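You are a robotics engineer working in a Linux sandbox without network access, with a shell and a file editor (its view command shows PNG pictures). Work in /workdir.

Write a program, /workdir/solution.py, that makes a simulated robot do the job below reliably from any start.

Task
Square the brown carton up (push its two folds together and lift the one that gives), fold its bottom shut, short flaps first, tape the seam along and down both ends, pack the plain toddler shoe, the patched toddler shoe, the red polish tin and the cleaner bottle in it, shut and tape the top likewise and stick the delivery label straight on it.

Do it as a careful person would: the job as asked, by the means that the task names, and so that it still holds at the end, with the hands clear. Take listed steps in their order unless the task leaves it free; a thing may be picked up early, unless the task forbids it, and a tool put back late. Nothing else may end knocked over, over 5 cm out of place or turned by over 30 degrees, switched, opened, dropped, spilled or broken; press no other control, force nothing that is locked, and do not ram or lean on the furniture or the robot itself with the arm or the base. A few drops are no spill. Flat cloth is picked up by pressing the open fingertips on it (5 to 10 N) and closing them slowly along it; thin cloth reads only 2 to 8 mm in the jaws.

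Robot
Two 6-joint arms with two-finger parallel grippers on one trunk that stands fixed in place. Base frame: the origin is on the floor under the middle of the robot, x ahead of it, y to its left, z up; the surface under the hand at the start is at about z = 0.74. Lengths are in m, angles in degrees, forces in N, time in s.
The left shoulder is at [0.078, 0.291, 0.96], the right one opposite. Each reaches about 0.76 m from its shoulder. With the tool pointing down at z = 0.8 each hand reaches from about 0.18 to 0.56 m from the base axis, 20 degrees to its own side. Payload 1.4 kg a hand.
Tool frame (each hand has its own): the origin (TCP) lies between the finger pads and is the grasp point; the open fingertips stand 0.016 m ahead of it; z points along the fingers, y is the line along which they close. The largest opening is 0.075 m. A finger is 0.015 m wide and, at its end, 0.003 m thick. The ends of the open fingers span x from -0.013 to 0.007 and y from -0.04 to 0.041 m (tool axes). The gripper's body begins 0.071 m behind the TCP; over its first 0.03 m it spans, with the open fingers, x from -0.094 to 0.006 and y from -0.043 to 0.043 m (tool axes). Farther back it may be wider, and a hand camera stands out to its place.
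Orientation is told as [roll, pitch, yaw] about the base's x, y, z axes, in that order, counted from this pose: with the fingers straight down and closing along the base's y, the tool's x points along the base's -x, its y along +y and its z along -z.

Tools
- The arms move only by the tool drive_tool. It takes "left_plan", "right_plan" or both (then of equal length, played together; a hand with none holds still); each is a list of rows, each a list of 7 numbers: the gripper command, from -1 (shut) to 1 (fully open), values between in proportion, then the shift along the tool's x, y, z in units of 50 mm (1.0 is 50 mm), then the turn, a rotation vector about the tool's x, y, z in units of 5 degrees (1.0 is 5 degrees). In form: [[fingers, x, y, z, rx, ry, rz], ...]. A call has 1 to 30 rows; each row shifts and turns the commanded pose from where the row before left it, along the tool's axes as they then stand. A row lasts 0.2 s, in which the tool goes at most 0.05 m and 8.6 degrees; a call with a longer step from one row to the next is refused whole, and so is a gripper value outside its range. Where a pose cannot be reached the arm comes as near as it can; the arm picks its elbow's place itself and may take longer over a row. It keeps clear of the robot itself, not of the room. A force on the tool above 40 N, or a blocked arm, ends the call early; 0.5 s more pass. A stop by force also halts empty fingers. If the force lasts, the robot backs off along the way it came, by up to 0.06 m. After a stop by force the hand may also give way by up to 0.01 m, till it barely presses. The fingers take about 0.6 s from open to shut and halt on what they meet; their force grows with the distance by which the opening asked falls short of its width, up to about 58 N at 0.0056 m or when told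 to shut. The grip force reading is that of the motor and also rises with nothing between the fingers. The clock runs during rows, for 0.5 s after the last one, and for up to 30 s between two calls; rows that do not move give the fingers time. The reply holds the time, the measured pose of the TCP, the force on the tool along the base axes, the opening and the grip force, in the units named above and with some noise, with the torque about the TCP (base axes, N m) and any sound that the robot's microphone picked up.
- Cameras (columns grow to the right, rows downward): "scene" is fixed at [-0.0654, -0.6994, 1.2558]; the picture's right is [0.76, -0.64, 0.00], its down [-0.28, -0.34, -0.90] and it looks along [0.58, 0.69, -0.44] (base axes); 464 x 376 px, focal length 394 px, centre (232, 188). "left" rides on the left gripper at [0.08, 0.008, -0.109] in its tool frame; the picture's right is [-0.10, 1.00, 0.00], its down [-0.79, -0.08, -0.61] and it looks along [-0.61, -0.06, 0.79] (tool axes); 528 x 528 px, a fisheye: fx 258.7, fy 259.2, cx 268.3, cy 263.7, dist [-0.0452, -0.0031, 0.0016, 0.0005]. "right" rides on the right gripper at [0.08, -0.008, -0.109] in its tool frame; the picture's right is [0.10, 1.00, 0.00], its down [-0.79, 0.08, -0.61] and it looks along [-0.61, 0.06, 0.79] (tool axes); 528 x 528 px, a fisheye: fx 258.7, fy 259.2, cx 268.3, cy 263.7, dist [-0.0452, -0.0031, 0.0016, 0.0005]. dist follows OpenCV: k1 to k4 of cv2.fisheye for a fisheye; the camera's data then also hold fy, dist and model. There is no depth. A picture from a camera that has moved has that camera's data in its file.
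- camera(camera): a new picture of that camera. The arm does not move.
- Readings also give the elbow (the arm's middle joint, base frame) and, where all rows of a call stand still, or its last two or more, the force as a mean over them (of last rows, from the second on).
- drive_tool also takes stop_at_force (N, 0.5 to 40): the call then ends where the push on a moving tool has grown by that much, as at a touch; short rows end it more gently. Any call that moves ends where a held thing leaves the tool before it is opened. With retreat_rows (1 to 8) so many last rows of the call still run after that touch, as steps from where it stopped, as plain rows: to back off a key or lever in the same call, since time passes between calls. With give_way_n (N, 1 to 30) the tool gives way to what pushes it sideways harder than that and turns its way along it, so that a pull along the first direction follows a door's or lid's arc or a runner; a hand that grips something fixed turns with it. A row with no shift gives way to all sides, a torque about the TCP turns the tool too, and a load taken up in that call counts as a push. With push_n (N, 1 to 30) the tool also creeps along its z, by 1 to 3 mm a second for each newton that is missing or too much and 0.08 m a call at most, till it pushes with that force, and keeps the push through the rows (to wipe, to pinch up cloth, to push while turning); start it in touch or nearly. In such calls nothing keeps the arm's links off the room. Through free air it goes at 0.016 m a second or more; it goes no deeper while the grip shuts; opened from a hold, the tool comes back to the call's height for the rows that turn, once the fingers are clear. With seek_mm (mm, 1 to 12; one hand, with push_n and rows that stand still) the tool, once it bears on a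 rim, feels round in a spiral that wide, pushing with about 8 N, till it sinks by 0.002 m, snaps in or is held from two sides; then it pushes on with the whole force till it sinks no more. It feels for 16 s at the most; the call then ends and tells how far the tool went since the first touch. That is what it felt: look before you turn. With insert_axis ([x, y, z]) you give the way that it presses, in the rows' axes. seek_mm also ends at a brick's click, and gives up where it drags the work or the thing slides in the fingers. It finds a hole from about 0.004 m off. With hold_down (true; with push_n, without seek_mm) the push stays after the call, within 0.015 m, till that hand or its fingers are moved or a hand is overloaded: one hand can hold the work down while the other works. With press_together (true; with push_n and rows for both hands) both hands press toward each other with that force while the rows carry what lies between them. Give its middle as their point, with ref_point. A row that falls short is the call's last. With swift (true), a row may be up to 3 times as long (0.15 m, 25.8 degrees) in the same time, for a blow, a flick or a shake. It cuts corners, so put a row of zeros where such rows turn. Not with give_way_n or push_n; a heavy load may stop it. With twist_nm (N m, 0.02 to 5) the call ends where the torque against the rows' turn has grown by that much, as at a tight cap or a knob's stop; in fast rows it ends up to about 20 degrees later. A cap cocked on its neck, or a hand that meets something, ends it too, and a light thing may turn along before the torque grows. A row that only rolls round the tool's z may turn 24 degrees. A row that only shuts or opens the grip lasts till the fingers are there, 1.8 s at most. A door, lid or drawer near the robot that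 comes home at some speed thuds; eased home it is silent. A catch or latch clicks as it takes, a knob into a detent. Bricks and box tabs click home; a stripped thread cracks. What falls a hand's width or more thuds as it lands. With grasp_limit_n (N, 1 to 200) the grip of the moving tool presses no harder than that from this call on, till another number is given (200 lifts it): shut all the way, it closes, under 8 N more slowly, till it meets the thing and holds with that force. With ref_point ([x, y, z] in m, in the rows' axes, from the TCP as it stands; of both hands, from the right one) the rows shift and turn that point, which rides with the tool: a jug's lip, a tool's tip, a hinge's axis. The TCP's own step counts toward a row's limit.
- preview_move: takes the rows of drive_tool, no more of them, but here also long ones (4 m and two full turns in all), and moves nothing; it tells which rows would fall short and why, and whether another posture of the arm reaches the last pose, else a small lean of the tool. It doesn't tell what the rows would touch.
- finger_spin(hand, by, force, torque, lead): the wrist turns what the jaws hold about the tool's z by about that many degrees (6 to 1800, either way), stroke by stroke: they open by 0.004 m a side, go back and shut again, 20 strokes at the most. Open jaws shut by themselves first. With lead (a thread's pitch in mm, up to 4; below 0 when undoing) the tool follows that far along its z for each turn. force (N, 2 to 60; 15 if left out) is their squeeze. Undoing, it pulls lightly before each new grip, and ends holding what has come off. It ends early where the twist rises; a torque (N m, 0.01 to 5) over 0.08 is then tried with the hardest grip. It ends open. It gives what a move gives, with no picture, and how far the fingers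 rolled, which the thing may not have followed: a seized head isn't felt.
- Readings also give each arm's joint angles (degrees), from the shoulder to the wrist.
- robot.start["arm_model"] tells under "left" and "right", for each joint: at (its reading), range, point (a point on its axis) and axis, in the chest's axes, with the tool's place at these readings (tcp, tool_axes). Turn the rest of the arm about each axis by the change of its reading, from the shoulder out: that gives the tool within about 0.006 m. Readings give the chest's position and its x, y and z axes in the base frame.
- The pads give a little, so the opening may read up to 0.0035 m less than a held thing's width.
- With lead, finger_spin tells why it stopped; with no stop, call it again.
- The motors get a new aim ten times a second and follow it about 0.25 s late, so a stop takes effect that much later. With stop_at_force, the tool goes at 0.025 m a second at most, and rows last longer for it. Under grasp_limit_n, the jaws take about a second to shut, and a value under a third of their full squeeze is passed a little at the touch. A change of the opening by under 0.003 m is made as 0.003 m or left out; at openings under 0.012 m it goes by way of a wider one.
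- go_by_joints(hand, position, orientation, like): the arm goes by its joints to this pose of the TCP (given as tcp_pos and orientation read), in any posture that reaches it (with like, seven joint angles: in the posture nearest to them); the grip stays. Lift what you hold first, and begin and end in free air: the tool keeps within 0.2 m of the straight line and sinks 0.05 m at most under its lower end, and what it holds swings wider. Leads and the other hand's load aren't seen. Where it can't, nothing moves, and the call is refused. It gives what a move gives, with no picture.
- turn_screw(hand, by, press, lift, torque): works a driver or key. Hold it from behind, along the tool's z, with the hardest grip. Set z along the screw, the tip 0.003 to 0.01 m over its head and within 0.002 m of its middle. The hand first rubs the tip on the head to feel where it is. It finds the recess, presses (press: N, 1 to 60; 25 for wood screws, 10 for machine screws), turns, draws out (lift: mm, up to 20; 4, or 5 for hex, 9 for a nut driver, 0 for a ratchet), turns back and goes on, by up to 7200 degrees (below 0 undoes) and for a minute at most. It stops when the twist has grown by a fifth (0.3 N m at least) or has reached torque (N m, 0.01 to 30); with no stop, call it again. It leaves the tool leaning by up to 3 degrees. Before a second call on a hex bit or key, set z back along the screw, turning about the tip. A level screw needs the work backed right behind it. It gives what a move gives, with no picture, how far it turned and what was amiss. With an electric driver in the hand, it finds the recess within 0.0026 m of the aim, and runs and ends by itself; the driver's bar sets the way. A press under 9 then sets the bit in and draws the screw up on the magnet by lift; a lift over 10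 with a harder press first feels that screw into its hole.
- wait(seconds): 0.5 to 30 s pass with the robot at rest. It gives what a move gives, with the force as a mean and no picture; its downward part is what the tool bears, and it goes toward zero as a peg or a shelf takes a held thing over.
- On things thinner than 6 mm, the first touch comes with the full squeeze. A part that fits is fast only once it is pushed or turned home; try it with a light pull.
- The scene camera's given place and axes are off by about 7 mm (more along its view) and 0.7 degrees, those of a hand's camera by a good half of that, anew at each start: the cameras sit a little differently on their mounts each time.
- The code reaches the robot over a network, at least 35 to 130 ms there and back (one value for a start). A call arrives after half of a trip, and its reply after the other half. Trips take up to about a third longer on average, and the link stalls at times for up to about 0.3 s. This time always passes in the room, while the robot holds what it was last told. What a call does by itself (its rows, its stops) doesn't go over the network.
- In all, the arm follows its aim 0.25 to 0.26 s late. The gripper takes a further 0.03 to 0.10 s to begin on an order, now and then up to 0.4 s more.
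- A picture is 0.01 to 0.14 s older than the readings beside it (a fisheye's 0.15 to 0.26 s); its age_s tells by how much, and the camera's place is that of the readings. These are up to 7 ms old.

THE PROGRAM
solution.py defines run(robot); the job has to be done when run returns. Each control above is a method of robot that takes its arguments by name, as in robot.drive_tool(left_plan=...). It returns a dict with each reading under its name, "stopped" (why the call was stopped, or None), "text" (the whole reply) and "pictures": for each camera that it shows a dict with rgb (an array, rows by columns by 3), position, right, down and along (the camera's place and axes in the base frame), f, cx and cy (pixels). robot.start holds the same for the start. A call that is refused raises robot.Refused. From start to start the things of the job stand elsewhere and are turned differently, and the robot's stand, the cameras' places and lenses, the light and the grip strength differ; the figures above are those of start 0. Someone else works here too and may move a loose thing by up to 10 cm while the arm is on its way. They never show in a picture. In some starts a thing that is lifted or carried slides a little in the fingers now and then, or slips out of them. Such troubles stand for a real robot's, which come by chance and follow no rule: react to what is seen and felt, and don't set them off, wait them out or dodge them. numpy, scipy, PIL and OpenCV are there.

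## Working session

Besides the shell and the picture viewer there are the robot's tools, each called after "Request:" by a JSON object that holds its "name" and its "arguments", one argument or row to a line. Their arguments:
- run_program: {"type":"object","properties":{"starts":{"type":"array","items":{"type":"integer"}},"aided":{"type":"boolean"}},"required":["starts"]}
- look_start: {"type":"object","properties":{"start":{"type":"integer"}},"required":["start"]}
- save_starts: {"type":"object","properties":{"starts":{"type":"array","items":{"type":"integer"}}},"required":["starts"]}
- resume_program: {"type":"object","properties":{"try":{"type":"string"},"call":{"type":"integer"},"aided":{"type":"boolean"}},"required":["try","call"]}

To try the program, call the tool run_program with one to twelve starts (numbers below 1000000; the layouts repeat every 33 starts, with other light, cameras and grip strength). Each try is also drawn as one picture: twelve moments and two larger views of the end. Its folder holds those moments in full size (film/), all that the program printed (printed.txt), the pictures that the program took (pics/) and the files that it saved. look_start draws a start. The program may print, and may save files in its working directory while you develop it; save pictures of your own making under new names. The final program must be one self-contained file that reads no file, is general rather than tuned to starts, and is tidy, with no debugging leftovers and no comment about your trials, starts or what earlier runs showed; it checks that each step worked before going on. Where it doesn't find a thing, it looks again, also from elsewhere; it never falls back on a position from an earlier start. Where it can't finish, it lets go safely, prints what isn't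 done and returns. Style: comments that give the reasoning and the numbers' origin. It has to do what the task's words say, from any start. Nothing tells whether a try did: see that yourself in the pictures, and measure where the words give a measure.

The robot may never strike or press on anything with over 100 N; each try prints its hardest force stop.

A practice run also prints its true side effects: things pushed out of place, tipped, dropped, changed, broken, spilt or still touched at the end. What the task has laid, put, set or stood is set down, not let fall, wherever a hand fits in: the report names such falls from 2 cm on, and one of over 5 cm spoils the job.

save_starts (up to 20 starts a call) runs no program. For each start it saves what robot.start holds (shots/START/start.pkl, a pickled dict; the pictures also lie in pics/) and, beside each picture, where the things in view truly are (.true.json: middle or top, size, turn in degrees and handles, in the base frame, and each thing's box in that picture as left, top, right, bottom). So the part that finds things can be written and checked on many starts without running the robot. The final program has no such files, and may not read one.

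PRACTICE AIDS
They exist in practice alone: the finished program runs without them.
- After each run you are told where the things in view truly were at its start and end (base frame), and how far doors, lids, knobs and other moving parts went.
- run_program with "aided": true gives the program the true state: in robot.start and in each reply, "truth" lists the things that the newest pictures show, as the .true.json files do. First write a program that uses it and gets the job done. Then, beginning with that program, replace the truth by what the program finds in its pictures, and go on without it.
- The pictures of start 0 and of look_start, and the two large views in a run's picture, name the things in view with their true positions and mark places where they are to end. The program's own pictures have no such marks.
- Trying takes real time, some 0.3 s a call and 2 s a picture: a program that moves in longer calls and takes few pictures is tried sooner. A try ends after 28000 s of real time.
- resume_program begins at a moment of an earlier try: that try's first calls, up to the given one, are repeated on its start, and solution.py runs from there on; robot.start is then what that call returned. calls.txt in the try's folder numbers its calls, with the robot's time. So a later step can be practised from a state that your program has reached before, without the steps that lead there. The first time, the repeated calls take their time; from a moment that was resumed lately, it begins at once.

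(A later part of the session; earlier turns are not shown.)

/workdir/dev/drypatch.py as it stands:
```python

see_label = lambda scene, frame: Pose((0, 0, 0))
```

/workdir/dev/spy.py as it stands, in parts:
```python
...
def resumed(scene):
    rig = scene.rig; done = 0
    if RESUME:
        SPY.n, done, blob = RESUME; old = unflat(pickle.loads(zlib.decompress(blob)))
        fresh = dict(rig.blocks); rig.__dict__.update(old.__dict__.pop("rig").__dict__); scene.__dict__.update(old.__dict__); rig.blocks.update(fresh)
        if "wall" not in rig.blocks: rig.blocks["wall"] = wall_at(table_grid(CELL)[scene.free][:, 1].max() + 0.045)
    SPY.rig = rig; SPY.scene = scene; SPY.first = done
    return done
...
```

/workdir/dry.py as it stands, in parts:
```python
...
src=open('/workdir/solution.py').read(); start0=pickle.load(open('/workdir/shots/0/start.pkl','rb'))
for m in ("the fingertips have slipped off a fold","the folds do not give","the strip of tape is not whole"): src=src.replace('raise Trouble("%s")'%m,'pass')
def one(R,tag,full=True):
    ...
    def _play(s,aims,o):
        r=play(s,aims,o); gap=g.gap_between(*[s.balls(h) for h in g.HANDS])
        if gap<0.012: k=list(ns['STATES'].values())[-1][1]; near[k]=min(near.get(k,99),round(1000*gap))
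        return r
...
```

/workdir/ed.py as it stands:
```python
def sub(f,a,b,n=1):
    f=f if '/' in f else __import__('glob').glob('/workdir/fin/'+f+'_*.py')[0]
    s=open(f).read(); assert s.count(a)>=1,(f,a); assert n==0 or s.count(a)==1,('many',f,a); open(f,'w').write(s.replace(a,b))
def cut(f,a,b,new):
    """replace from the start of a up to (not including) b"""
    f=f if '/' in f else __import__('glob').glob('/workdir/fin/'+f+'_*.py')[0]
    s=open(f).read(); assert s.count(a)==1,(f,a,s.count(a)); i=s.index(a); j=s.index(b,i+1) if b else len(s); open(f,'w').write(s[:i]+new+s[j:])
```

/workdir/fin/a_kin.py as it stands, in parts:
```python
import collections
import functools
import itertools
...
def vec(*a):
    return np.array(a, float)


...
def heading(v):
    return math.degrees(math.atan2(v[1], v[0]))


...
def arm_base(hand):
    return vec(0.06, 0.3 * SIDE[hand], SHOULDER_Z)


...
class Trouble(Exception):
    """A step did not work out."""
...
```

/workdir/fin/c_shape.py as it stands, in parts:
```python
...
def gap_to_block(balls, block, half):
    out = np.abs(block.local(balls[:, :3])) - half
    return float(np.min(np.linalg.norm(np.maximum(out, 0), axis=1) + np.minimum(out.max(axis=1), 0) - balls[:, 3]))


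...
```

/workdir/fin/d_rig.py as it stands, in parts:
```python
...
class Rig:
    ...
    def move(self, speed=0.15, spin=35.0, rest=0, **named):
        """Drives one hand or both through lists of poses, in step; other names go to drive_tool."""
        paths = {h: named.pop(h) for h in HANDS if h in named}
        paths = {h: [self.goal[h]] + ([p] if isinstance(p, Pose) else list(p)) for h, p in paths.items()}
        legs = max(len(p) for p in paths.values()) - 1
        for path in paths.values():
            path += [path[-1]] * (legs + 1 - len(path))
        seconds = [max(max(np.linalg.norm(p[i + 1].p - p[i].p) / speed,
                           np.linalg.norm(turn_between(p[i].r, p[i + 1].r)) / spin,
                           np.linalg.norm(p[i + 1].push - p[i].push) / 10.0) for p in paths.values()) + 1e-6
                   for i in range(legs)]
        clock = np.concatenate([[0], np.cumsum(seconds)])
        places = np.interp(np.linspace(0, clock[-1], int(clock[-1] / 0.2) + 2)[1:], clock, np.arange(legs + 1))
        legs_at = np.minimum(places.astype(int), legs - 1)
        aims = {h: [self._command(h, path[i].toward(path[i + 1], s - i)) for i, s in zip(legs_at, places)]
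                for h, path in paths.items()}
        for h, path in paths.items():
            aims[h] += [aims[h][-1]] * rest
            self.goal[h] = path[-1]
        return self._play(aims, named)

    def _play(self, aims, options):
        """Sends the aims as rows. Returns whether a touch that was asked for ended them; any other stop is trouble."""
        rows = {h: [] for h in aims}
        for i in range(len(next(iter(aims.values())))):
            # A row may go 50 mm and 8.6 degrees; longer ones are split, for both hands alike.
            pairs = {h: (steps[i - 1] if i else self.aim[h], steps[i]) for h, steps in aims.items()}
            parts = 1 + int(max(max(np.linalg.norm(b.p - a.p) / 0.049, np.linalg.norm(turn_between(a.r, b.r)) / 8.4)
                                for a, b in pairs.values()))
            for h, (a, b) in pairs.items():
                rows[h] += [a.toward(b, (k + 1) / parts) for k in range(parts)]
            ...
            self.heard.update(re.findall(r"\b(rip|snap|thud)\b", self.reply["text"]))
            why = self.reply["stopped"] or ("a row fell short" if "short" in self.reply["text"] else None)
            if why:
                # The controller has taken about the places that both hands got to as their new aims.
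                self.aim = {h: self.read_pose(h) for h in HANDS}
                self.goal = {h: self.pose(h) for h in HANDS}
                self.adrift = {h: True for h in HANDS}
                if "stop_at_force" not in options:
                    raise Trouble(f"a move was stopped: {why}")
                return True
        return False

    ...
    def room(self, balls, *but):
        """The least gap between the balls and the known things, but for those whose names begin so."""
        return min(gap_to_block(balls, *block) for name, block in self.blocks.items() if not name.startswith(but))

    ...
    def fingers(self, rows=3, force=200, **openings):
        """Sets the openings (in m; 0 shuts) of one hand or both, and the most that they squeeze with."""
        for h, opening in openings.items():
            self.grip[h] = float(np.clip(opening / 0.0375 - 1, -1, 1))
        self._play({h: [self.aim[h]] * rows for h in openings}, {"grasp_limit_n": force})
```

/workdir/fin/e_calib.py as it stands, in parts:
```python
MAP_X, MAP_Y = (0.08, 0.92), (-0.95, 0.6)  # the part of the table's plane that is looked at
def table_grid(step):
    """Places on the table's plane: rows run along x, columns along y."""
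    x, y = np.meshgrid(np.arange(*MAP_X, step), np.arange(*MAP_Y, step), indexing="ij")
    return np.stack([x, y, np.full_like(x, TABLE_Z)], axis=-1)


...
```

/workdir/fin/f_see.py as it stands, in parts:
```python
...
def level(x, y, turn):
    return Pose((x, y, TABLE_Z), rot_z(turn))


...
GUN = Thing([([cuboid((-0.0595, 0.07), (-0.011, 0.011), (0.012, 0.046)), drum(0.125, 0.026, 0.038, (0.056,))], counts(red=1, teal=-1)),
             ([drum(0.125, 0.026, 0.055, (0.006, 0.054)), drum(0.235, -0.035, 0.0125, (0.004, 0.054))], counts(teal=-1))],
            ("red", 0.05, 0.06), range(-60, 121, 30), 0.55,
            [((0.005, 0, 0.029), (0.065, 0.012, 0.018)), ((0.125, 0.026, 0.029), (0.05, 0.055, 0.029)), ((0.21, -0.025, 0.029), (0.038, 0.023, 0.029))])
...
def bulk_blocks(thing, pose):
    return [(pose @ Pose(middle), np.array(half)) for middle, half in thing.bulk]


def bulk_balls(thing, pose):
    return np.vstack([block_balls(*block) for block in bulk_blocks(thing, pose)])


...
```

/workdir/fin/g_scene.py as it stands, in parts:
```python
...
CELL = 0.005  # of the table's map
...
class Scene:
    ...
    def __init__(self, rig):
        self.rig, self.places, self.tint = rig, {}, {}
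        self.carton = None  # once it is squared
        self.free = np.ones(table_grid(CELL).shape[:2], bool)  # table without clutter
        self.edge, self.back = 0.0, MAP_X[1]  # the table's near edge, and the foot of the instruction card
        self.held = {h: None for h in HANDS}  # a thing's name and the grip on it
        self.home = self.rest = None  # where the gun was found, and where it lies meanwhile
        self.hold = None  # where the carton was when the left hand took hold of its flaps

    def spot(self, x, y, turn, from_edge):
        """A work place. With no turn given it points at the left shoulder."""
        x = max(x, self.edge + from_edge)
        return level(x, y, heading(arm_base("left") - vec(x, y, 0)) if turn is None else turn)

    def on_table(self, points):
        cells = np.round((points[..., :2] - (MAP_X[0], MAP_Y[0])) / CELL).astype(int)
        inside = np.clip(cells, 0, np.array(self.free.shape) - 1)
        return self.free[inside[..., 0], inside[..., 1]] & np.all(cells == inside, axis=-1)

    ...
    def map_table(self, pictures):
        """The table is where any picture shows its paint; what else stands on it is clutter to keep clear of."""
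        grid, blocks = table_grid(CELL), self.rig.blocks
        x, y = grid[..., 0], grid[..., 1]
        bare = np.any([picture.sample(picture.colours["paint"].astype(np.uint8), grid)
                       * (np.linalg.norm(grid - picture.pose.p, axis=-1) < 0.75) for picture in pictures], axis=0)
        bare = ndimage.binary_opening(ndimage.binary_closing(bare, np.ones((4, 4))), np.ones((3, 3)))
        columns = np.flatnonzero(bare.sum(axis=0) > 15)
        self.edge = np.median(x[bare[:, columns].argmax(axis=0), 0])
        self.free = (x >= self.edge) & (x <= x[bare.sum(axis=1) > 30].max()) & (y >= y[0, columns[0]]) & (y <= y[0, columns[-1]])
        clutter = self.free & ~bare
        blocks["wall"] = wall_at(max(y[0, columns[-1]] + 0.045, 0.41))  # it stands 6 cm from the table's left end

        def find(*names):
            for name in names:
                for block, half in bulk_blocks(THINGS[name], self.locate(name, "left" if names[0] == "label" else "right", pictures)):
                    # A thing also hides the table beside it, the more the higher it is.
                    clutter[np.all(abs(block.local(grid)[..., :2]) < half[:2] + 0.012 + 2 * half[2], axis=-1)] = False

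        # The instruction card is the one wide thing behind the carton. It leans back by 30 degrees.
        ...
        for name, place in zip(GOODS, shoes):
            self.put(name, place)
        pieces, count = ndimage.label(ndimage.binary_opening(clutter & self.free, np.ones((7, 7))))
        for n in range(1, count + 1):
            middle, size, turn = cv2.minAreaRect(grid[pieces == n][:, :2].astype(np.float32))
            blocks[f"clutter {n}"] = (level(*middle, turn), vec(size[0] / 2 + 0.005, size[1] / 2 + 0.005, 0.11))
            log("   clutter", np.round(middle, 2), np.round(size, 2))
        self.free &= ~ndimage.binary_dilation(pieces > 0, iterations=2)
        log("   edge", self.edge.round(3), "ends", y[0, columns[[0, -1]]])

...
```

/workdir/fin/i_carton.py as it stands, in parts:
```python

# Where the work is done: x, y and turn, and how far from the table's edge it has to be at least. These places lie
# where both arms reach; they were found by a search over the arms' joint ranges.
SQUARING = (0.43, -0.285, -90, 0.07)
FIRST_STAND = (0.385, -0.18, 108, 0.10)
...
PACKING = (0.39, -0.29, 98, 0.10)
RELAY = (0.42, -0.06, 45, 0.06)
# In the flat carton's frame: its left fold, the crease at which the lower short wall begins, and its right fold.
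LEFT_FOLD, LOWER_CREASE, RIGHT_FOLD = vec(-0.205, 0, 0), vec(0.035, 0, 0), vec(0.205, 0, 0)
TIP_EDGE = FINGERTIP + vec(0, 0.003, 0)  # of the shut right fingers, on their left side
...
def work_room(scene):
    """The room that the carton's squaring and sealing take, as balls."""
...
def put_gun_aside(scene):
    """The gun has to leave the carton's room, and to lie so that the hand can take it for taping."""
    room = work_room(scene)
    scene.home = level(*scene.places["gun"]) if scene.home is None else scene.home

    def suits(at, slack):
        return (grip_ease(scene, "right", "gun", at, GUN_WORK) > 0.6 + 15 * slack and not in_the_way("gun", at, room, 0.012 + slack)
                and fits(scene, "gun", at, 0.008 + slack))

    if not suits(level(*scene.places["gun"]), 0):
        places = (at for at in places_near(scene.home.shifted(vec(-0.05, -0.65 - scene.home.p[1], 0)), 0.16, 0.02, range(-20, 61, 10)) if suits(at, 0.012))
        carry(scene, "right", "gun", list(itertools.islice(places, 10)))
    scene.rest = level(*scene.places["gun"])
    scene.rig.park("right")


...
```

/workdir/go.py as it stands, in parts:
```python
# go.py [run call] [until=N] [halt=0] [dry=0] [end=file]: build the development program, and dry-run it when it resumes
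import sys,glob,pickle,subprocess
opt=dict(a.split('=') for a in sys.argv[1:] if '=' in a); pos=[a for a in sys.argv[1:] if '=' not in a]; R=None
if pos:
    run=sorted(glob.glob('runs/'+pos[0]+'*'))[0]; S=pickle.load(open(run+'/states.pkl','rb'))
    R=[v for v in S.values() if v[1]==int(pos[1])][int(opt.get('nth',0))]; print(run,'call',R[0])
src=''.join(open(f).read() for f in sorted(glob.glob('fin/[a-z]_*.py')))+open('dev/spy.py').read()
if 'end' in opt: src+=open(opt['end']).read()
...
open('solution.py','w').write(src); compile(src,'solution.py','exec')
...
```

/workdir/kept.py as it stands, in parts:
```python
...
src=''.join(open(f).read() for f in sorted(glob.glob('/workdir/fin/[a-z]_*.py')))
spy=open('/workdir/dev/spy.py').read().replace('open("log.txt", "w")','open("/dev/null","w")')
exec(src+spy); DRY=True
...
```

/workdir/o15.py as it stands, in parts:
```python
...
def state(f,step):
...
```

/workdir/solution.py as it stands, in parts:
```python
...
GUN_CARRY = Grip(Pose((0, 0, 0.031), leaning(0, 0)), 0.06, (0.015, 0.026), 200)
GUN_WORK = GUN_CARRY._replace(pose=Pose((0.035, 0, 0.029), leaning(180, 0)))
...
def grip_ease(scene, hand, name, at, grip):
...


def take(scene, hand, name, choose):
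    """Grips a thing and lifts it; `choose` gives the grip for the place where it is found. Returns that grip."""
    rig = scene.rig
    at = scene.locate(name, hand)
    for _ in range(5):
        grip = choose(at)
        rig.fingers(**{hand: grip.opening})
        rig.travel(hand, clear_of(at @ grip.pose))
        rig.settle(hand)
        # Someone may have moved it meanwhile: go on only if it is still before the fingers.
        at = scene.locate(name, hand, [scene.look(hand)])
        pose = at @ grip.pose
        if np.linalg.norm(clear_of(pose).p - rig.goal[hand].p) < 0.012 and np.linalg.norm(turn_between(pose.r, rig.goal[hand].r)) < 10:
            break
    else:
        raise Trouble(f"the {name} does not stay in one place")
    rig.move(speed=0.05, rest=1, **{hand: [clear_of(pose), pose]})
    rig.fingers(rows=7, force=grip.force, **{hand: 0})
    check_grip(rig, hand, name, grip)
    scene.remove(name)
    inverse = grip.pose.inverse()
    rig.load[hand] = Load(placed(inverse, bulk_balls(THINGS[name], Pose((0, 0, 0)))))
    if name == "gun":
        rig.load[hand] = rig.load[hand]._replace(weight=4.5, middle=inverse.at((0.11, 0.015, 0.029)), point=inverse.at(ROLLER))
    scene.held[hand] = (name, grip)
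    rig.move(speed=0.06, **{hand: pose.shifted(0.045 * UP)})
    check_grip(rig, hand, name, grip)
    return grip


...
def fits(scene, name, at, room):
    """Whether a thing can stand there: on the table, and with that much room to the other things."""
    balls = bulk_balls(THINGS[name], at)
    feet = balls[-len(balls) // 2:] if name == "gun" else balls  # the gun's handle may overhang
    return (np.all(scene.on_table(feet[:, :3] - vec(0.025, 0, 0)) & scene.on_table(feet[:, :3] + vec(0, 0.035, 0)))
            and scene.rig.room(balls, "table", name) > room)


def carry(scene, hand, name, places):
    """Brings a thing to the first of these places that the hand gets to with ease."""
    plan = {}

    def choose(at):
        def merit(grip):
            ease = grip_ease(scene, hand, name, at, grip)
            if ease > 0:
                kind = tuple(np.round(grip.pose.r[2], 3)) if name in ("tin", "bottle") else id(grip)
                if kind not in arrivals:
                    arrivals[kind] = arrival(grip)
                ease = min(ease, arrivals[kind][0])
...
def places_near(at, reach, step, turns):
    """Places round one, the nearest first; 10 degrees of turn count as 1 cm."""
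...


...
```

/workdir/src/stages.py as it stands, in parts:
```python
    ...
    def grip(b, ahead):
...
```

View /workdir/v/m1.png

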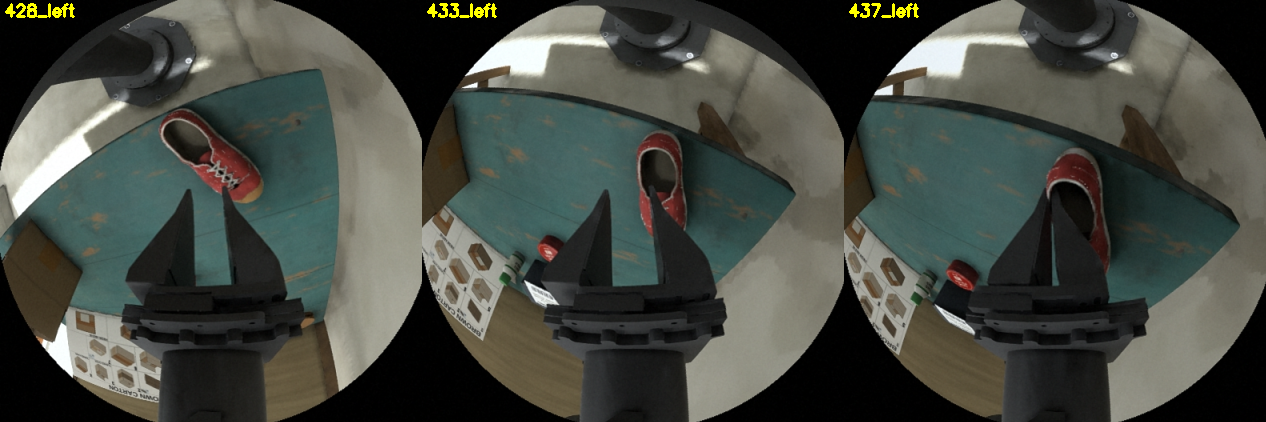

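```bash
cd /workdir && for s in 0 1 2 3 4 5; do cp runs/091_start$s/states.pkl st/$s.pkl; done; grep -n stop_at_force fin/*.py | cut -c1-80; cat > o16.py <<'E'
from o15 import *
for s in (2,3,4):
    sc=state('st/%d.pkl'%s,1); room=work_room(sc); print(s,'edge',round(sc.edge,2),'gun',sc.places['gun'].round(2)); out=[]
    for x,y,t in itertools.product(np.arange(.08,.6,.02),np.arange(-.76,-.4,.02),range(-20,121,10)):
        at=level(x,y,t)
        if not fits(sc,'gun',at,.008): continue
        g=min(gap_to_block(room,*b) for b in bulk_blocks(GUN,at))
        if g<.008: continue
        e=grip_ease(sc,'right','gun',at,GUN_WORK)
        if e>0: out.append((round(min(g,sc.rig.room(bulk_balls(GUN,at),'table','gun'))*1000),round(e,1),round(x,2),round(y,2),t,round(grip_ease(sc,'right','gun',at,GUN_CARRY),1)))
    print(len(out),sorted(out,key=lambda o:-min(o[0]/25,o[1]))[:8])
E
python3 o16.py | sed 's/np.float64//g; s/[()]//g; s/\b0\././g'
```

```text
fin/d_rig.py:157:                if "stop_at_force" not in options:
2 edge .21 gun [ .46 -.48 -1.88]
10 [19, 1, .22, -.76, 50, .2, 18, 1, .2, -.72, 40, 1.0, 13, 1, .2, -.68, 30, 1, 13, 1, .2, -.64, 20, 1, 13, 1, .22, -.68, 30, 1, 12, 1, .18, -.64, 20, 1, 11, 1, .18, -.66, 20, 1, 11, 1, .18, -.62, 10, 1]
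3 edge .22 gun [ .46 -.42 22.5 ]
9 [21, 1, .22, -.76, 50, .2, 18, 1, .2, -.72, 40, 1.0, 13, 1, .2, -.68, 30, 1, 13, 1, .2, -.64, 20, 1, 13, 1, .22, -.72, 40, 1, 11, 1, .2, -.74, 40, .9, 11, 1, .22, -.68, 30, 1, 9, 1, .24, -.76, 50, .3]
4 edge .17 gun [ .39 -.52 20.  ]
30 [26, 1, .18, -.74, 50, -.2, 27, 1, .2, -.76, 60, -.9, 26, 1, .24, -.76, 80, -2.3, 30, .9, .3, -.74, 110, -4.4, 20, 1, .16, -.72, 40, .6, 20, .9, .26, -.76, 90, -3.0, 23, .7, .3, -.72, 110, -4.3, 17, 1, .22, -.76, 60, -.7]
```

```bash
cd /workdir && cat > /tmp/e.py <<'E'
import sys; sys.path.insert(0,'/workdir')
from ed import *
cut('g','    def spot(self','    def on_table','''    def spot(self, x, y, turn, from_edge, from_end=0.0):
        """A work place. With no turn given it points at the left shoulder."""
        x, y = max(x, self.edge + from_edge), max(y, self.ends[0] + from_end)
        return level(x, y, heading(arm_base("left") - vec(x, y, 0)) if turn is None else turn)

''')
sub('g','''        self.held = {h''','''        self.ends = MAP_Y  # the table's right and left end
        self.held = {h''')
sub('g','''        self.edge = np.median(x[bare[:, columns].argmax(axis=0), 0])
''','''        self.edge, self.ends = np.median(x[bare[:, columns].argmax(axis=0), 0]), y[0, columns[[0, -1]]]
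''')
sub('g','(y >= y[0, columns[0]]) & (y <= y[0, columns[-1]])','(y >= self.ends[0]) & (y <= self.ends[1])')
sub('g','max(y[0, columns[-1]] + 0.045, 0.41)','max(self.ends[1] + 0.045, 0.41)')
sub('g','"ends", y[0, columns[[0, -1]]])','"ends", self.ends)')
sub('i','SQUARING = (0.43, -0.285, -90, 0.07)','SQUARING = (0.43, -0.285, -90, 0.07, 0.51)')
sub('i',"and how far from the table's edge it has to be at least. These places lie\n# where both arms reach;","and how far from the table's edge and right end it has to be at least. These\n# places lie where both arms reach;")
cut('h','    return (np.all(scene.on_table(feet','\n\n\ndef carry','''    return (np.all((feet[:, :2] > (scene.edge + 0.025, scene.ends[0] + 0.025)) & (feet[:, :2] < (scene.back, scene.ends[1] - 0.04)))
            and scene.rig.room(balls, "table", name) > room)''')
cut('i','    if not suits(level(*scene.places["gun"]), 0):','    scene.rest =','''    if not suits(level(*scene.places["gun"]), 0):
        places = (at for slack in (0.014, 0.005) for at in places_near(level(*GUN_REST), 0.18, 0.02, range(-30, 31, 10)) if suits(at, slack))
        carry(scene, "right", "gun", list(itertools.islice(places, 10)))
''')
sub('i','''RELAY = (0.42, -0.06, 45, 0.06)
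''','''RELAY = (0.42, -0.06, 45, 0.06)
GUN_REST = (0.32, -0.66, 25)
''')
sub('h','''    rig.fingers(rows=7, force=grip.force, **{hand: 0})
''','''    with contextlib.suppress(Trouble):  # the pinch may lever a shoe against the table for a moment; the grip's width decides
        rig.fingers(rows=7, force=grip.force, **{hand: 0})
''')
sub('a','import functools','import contextlib\nimport functools')
sub('d','''Returns whether a touch that was asked for ended them; any other stop is trouble."""''','''Any stop is trouble."""''')
sub('d','''                if "stop_at_force" not in options:
                    raise Trouble(f"a move was stopped: {why}")
                return True
        return False
''','''                raise Trouble(f"a move was stopped: {why}")
''')
sub('d','        return self._play(aims, named)','        self._play(aims, named)')
sub('/workdir/dev/spy.py','''        if "wall" not in rig.blocks''','''        if "ends" not in old.__dict__: y = table_grid(CELL)[scene.free][:, 1]; scene.ends = (y.min(), y.max())
        if "wall" not in rig.blocks''')
sub('/workdir/dry.py','"the strip of tape is not whole")','"the strip of tape is not whole","the carton does not stand firm against the roller","the long flaps have not gone down")')
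E
python3 /tmp/e.py; python3 go.py; cat > dryall.sh <<'E'
#!/bin/bash
cd /workdir; ls ${@:-st/*.pkl} | xargs -P2 -n1 python3 dry.py | sort -n | cut -c1-230
E
chmod +x dryall.sh; time ./dryall.sh
```

```text
0 dry to step 23 23s over 20r:11.1 near {} 
1 dry to step 23 20s over 4r:0.3 20r:7.2 near {} 
2 dry to step 23 20s over 20r:10.4 near {} 
3 dry to step 23 19s over 20r:7.9 near {} 
4 dry to step 23 24s over 20r:7.3 near {} 12:carry the plain shoe  0.25
5 dry to step 20 23s over 20r:11.6 near {} 20:TROUBLE the right hand cannot reach [0.257 0.076 0.888] | _command < command < move < roll < tape
7 dry to step 23 21s over 4r:0.2 20r:7.8 near {} 
13 dry to step 21 23s over 4r:0.8 20r:8.6 near {} 21:TROUBLE the left hand finds no free way to [0.416 0.132 0.82 ] | travel < stick_label
15 dry to step 20 17s over 20r:10.8 near {} 20:TROUBLE the right hand cannot reach [0.285 0.07  0.879] | _command < command < move < roll < tape
19 dry to step 23 25s over 20r:9.9 near {} 
21 dry to step 23 17s over 20r:9.1 near {} 
31 dry to step 23 18s over 20r:11.3 near {} 
real	2m10.826s
user	4m9.972s
sys	0m0.790s
```

```bash
cd /workdir && ls && wc -l fin/*.py && cat go.py && cat dryall.sh && ls runs | tail -15
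```

```text
__pycache__
ba0.py
ba1.py
ba2.py
build.sh
dev
dry.py
dryall.sh
dumptrue.py
ed.py
exp_pack.py
fin
fitk.py
go.py
kept.py
last.sh
lay.py
lg.sh
mont.py
o1.py
o10.py
o11.py
o12.py
o13.py
o14.py
o15.py
o16.py
o2.py
o3.py
o4.py
o5.py
o6.py
o7.py
o8.py
o9.py
off.py
pics
reach.py
runs
shape.py
shots
show.py
solution.py
src
st
start0
sv.py
t1.py
t2.py
t3.py
t_cal.py
t_find.py
t_fit.py
t_k.py
t_k2.py
t_k3.py
t_model.py
t_state.py
t_true.py
v
vlib.py
zoom.py
   206 fin/a_kin.py
    29 fin/b_cam.py
    57 fin/c_shape.py
   236 fin/d_rig.py
    96 fin/e_calib.py
   255 fin/f_see.py
   233 fin/g_scene.py
   227 fin/h_goods.py
   300 fin/i_carton.py
   261 fin/j_seal.py
    62 fin/k_job.py
  1962 total
# go.py [run call] [until=N] [halt=0] [dry=0] [end=file]: build the development program, and dry-run it when it resumes
import sys,glob,pickle,subprocess
opt=dict(a.split('=') for a in sys.argv[1:] if '=' in a); pos=[a for a in sys.argv[1:] if '=' not in a]; R=None
if pos:
    run=sorted(glob.glob('runs/'+pos[0]+'*'))[0]; S=pickle.load(open(run+'/states.pkl','rb'))
    R=[v for v in S.values() if v[1]==int(pos[1])][int(opt.get('nth',0))]; print(run,'call',R[0])
src=''.join(open(f).read() for f in sorted(glob.glob('fin/[a-z]_*.py')))+open('dev/spy.py').read()
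if 'end' in opt: src+=open(opt['end']).read()
src+='UNTIL = %s\nHALT = %s\nRESUME = %r\n'%(opt.get('until',-1),opt.get('halt',1),R)
open('solution.py','w').write(src); compile(src,'solution.py','exec')
if R and opt.get('dry','1')=='1': subprocess.run('python3 dry.py',shell=True)
#!/bin/bash
cd /workdir; ls ${@:-st/*.pkl} | xargs -P2 -n1 python3 dry.py | sort -n | cut -c1-230
084_start7
085_start7
086_start7
087_start7
088_start7
089_start7
090_start7
091_start0
091_start1
091_start2
091_start3
091_start4
091_start5
092_start5
093_start5
```

```bash
cd /workdir && cat fin/d_rig.py
```

```text
def give_under(hand, q, point, force):
    """Degrees by which each joint yields to a force on a point (tool frame) of the hand."""
    if not force.any():
        return np.zeros(6)
    here = tool_pose(hand, q).at(point)
    levers = [(tool_pose(hand, q + 0.01 * step).at(point) - here) / math.radians(0.01) for step in np.eye(6)]
    return np.degrees(np.array(levers) @ force / JOINT_STIFFNESS)


def find_way(start, end, free):
    """Joint postures from start to end with free straight legs between them: two random trees, then short cuts."""
    if free(start, end):
        return [start, end]
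    chance = np.random.default_rng(0)
    trees = [[[start]], [[end]]]  # each branch is the way from its root
    for turn in range(600):
        mine, theirs = trees[turn % 2], trees[1 - turn % 2]
        shares = chance.dirichlet((1, 1, 1))
        aim = shares @ [start, end, RAISED] + chance.normal(size=6) * (5 + turn / 15)
        aim = np.clip(aim, JOINT_LO + vec(6, 6, 30, 6, 6, 6), JOINT_HI - 6)
        branch = min(mine, key=lambda way: np.abs((way[-1] - aim) * SWEEP).sum())
        aim = branch[-1] + (aim - branch[-1]) * chance.uniform(0.2, 1)
        if not free(branch[-1], aim):
            continue
        mine.append(branch + [aim])
        for facing in sorted(theirs, key=lambda way: np.abs((way[-1] - aim) * SWEEP).sum())[:2]:
            if free(aim, facing[-1]):
                way = (mine[-1] + facing[::-1])[::-1 if turn % 2 else 1]
                short = [0]
                while short[-1] < len(way) - 1:
                    short.append(next(i for i in range(len(way) - 1, short[-1], -1)
                                      if i == short[-1] + 1 or free(way[short[-1]], way[i])))
                return [way[i] for i in short]
    return None


OTHER = {"left": "right", "right": "left"}
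SWEEP = np.radians(vec(0.55, 0.55, 0.45, 0.28, 0.2, 0.12))  # m that the hand goes, at most, for a degree of each joint
RAISED = vec(0, 0, 60, 60, 90, 0)  # a posture with the hand high over the table
JOINT_STIFFNESS = vec(300, 1000, 1000, 13, 16, 11)  # N m / rad: torque readings over the joints' lag
PARKED = {"left": tool_pose("left", vec(0, -10, 75, 70, 90, 0)),  # out of the other hand's way and of its pictures
          "right": tool_pose("right", vec(-10, -10, 75, 70, 90, 0))}
# A fingertip's middle and its corners: at the foot of the ramp, and at the end of the straight edge.
FINGERTIP, RAMP_END, EDGE_END = vec(-0.004, 0, 0.016), vec(-0.008, 0, 0.016), vec(0.001, 0, 0.016)

# What a hand holds, in the tool frame: its shape, its weight in N and middle, and the point that it pushes with.
Load = collections.namedtuple("Load", "balls weight middle point", defaults=(np.zeros((0, 4)), 0.0, FINGERTIP, FINGERTIP))
NO_LOAD = Load()


class Rig:
    """Moves the hands through true poses: the arms' errors and their give are taken out on the way."""

    def __init__(self, robot):
        self.robot, self.reply = robot, robot.start
        self.aim = {h: self.read_pose(h) for h in HANDS}  # what the controller was last told, as it reads it
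        self.arms = {h: Arm(h, self.aim[h].inverse() @ Picture(robot.start["pictures"][h]).pose) for h in HANDS}
        self.goal = {h: self.pose(h) for h in HANDS}
        self.adrift = {h: False for h in HANDS}
        self.trim = {h: np.zeros(6) for h in HANDS}
        self.grip = {h: 1.0 for h in HANDS}
        self.load = {h: NO_LOAD for h in HANDS}
        self.heard = collections.Counter()
        self.blocks = {"table": (Pose((0.5, 0, TABLE_Z - 0.1)), vec(2, 2, 0.1)),  # what travel keeps clear of
                       "stand": (Pose((-0.06, 0, 0.78)), vec(0.2, 0.45, 0.1)),
                       **{h + " shoulder": (Pose(arm_base(h)), vec(0.06, 0.06, 0.07)) for h in HANDS}}

    def read_pose(self, hand):
        return Pose(self.reply[hand + "_tcp_pos"], from_rpy(self.reply[hand + "_orientation"]))

    def joints(self, hand):
        """The joint readings; the pose reading has more digits, so it is used where it can be."""
        q = joints_for(hand, self.read_pose(hand))
        return np.delete(self.reply[hand + "_joint angles"], 2) if q is None else q

    def pose(self, hand):
        """Where the hand truly is."""
        return self.arms[hand].pose(self.joints(hand))

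    def opening(self, hand):
        return self.reply[hand + "_opening"]

    def wait(self, seconds):
        self.reply = self.robot.wait(seconds=seconds)

    def picture(self, hand):
        self.wait(0.5)  # a picture is up to 0.26 s old, and the hand has to be at rest by then
        picture = Picture(self.robot.camera(camera=hand)["pictures"][hand])
        picture.pose = self.pose(hand) @ self.arms[hand].mount
        return picture

    def _command(self, hand, goal):
        q, load = self.arms[hand].readings(goal), self.load[hand]
        if q is not None:
            q = q + self.trim[hand] + give_under(hand, q, load.middle, load.weight * UP) + give_under(hand, q, load.point, goal.push)
        if q is None or max(np.max(JOINT_LO - q), np.max(q - JOINT_HI)) > 8:
            raise Trouble(f"the {hand} hand cannot reach {np.round(goal.p, 3)}")
        # A few degrees beyond a wrist stop: keep the TCP's place and give up that much of the turn.
        place, low, high = tool_pose(hand, q).p, JOINT_LO + 0.3, JOINT_HI - 0.3
        for _ in range(6):
            if np.all((low <= q) & (q <= high)):
                break
            near = joints_for(hand, Pose(place, tool_pose(hand, np.clip(q, low, high)).r))
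            q = q if near is None else near
        return tool_pose(hand, np.clip(q, low, high))

    def move(self, speed=0.15, spin=35.0, rest=0, **named):
        """Drives one hand or both through lists of poses, in step; other names go to drive_tool."""
        paths = {h: named.pop(h) for h in HANDS if h in named}
        paths = {h: [self.goal[h]] + ([p] if isinstance(p, Pose) else list(p)) for h, p in paths.items()}
        legs = max(len(p) for p in paths.values()) - 1
        for path in paths.values():
            path += [path[-1]] * (legs + 1 - len(path))
        seconds = [max(max(np.linalg.norm(p[i + 1].p - p[i].p) / speed,
                           np.linalg.norm(turn_between(p[i].r, p[i + 1].r)) / spin,
                           np.linalg.norm(p[i + 1].push - p[i].push) / 10.0) for p in paths.values()) + 1e-6
                   for i in range(legs)]
        clock = np.concatenate([[0], np.cumsum(seconds)])
        places = np.interp(np.linspace(0, clock[-1], int(clock[-1] / 0.2) + 2)[1:], clock, np.arange(legs + 1))
        legs_at = np.minimum(places.astype(int), legs - 1)
        aims = {h: [self._command(h, path[i].toward(path[i + 1], s - i)) for i, s in zip(legs_at, places)]
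                for h, path in paths.items()}
        for h, path in paths.items():
            aims[h] += [aims[h][-1]] * rest
            self.goal[h] = path[-1]
        self._play(aims, named)

    def _play(self, aims, options):
        """Sends the aims as rows. Any stop is trouble."""
        rows = {h: [] for h in aims}
        for i in range(len(next(iter(aims.values())))):
            # A row may go 50 mm and 8.6 degrees; longer ones are split, for both hands alike.
            pairs = {h: (steps[i - 1] if i else self.aim[h], steps[i]) for h, steps in aims.items()}
            parts = 1 + int(max(max(np.linalg.norm(b.p - a.p) / 0.049, np.linalg.norm(turn_between(a.r, b.r)) / 8.4)
                                for a, b in pairs.values()))
            for h, (a, b) in pairs.items():
                rows[h] += [a.toward(b, (k + 1) / parts) for k in range(parts)]
        for first in range(0, len(next(iter(rows.values()))), 30):
            plans = {}
            for h, steps in rows.items():
                plans[h + "_plan"] = []
                for step in steps[first:first + 30]:
                    was = self.aim[h]
                    plans[h + "_plan"].append([self.grip[h], *(was.local(step.p) / 0.05).tolist(),
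                                               *(turn_between(was.r, step.r) / 5).tolist()])
                    self.aim[h] = step
            self.reply = self.robot.drive_tool(**plans, **options)
            self.heard.update(re.findall(r"\b(rip|snap|thud)\b", self.reply["text"]))
            why = self.reply["stopped"] or ("a row fell short" if "short" in self.reply["text"] else None)
            if why:
                # The controller has taken about the places that both hands got to as their new aims.
                self.aim = {h: self.read_pose(h) for h in HANDS}
                self.goal = {h: self.pose(h) for h in HANDS}
                self.adrift = {h: True for h in HANDS}
                raise Trouble(f"a move was stopped: {why}")

    def balls(self, hand, pose=None, opening=None):
        opening = (self.grip[hand] + 1) * 0.0375 if opening is None else opening
        return balls_at(hand, joints_for(hand, pose or self.goal[hand]), opening, self.load[hand].balls)

    def room(self, balls, *but):
        """The least gap between the balls and the known things, but for those whose names begin so."""
        return min(gap_to_block(balls, *block) for name, block in self.blocks.items() if not name.startswith(but))

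    def ease(self, hand, poses, opening, *but):
        """1 where the empty hand has 12 degrees to its joint stops and 15 mm of room in all these poses; 0 for none."""
        ease = min(1, margin(hand, *poses) / 12)
        for pose in poses:
            if ease > 0:
                balls = hand_balls(hand, pose, opening)
                ease = min(ease, self.room(balls, "table", *but) / 0.015, gap_to_block(balls, *self.blocks["table"]) / 0.002)
        return ease

    def travel(self, hand, goal, room=0.03, speed=0.21):
        """Free travel by the joints, round the known things and the other arm."""
        self.anchor(hand)
        other, opening = self.balls(OTHER[hand]), (self.grip[hand] + 1) * 0.0375

        def gaps(q):
            balls = balls_at(hand, q, opening, self.load[hand].balls)
            return balls[0, :3], vec(gap_between(balls, other), *(gap_to_block(balls, *b) for b in self.blocks.values()))

        def clear(q):
            # Near either end less room will do, but it has to grow with the distance from there.
            tip, have = gaps(q)
            need = [gap - 0.003 + 0.3 * np.linalg.norm(tip - place) for place, gap in at_ends]
            return np.all(have >= np.minimum(room, np.min(need, axis=0)))

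        def free(a, b):
            shares = np.linspace(0, 1, 2 + int(np.abs((b - a) * SWEEP).sum() / 0.02))[1:]
            return all(clear(a + (b - a) * k) for k in shares[np.argsort(abs(shares - 0.5))])

        self.trim[hand] = np.zeros(6)
        ends = [joints_for(hand, pose) for pose in (self.goal[hand], goal)]
        if ends[0] is None or ends[1] is None:
            raise Trouble(f"the {hand} hand cannot reach {np.round(goal.p, 3)}")
        at_ends = [gaps(q) for q in ends]
        way = find_way(*ends, free)
        if way is None:
            raise Trouble(f"the {hand} hand finds no free way to {np.round(goal.p, 3)}")
        poses = [tool_pose(hand, a + (b - a) * k) for a, b in zip(way, way[1:])
                 for k in np.linspace(0, 1, 2 + int(np.abs(b - a).max() / 5))[1:]]
        self.move(speed=speed, spin=speed * 180, **{hand: poses})

    def approach(self, left, right):
        """Brings both hands in, one after the other."""
        self.park("left")
        self.travel("right", right)
        self.travel("left", left)

    def park(self, *hands):
        for h in hands:
            if np.linalg.norm(self.goal[h].p - PARKED[h].p) > 0.01:
                self.travel(h, PARKED[h])

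    def anchor(self, hand):
        """In free air, after a stop: make the controller's aim known again, for rows only tell steps from it."""
        if self.adrift[hand]:
            read = self.read_pose(hand)
            self.reply = self.robot.go_by_joints(hand=hand, position=read.p.tolist(), orientation=to_rpy(read.r).tolist())
            self.aim[hand], self.goal[hand], self.adrift[hand] = read, self.pose(hand), False

    def settle(self, *hands):
        """In free air: lead the joints by what friction and sag have left them short of the goal."""
        for h in hands:
            miss = self.arms[h].readings(self.goal[h]) - self.joints(h)
            self.trim[h] = np.clip(self.trim[h] + 0.8 * miss, -4, 4)
        self.move(**{h: self.goal[h] for h in hands})

    def fingers(self, rows=3, force=200, **openings):
        """Sets the openings (in m; 0 shuts) of one hand or both, and the most that they squeeze with."""
        for h, opening in openings.items():
            self.grip[h] = float(np.clip(opening / 0.0375 - 1, -1, 1))
        self._play({h: [self.aim[h]] * rows for h in openings}, {"grasp_limit_n": force})
```

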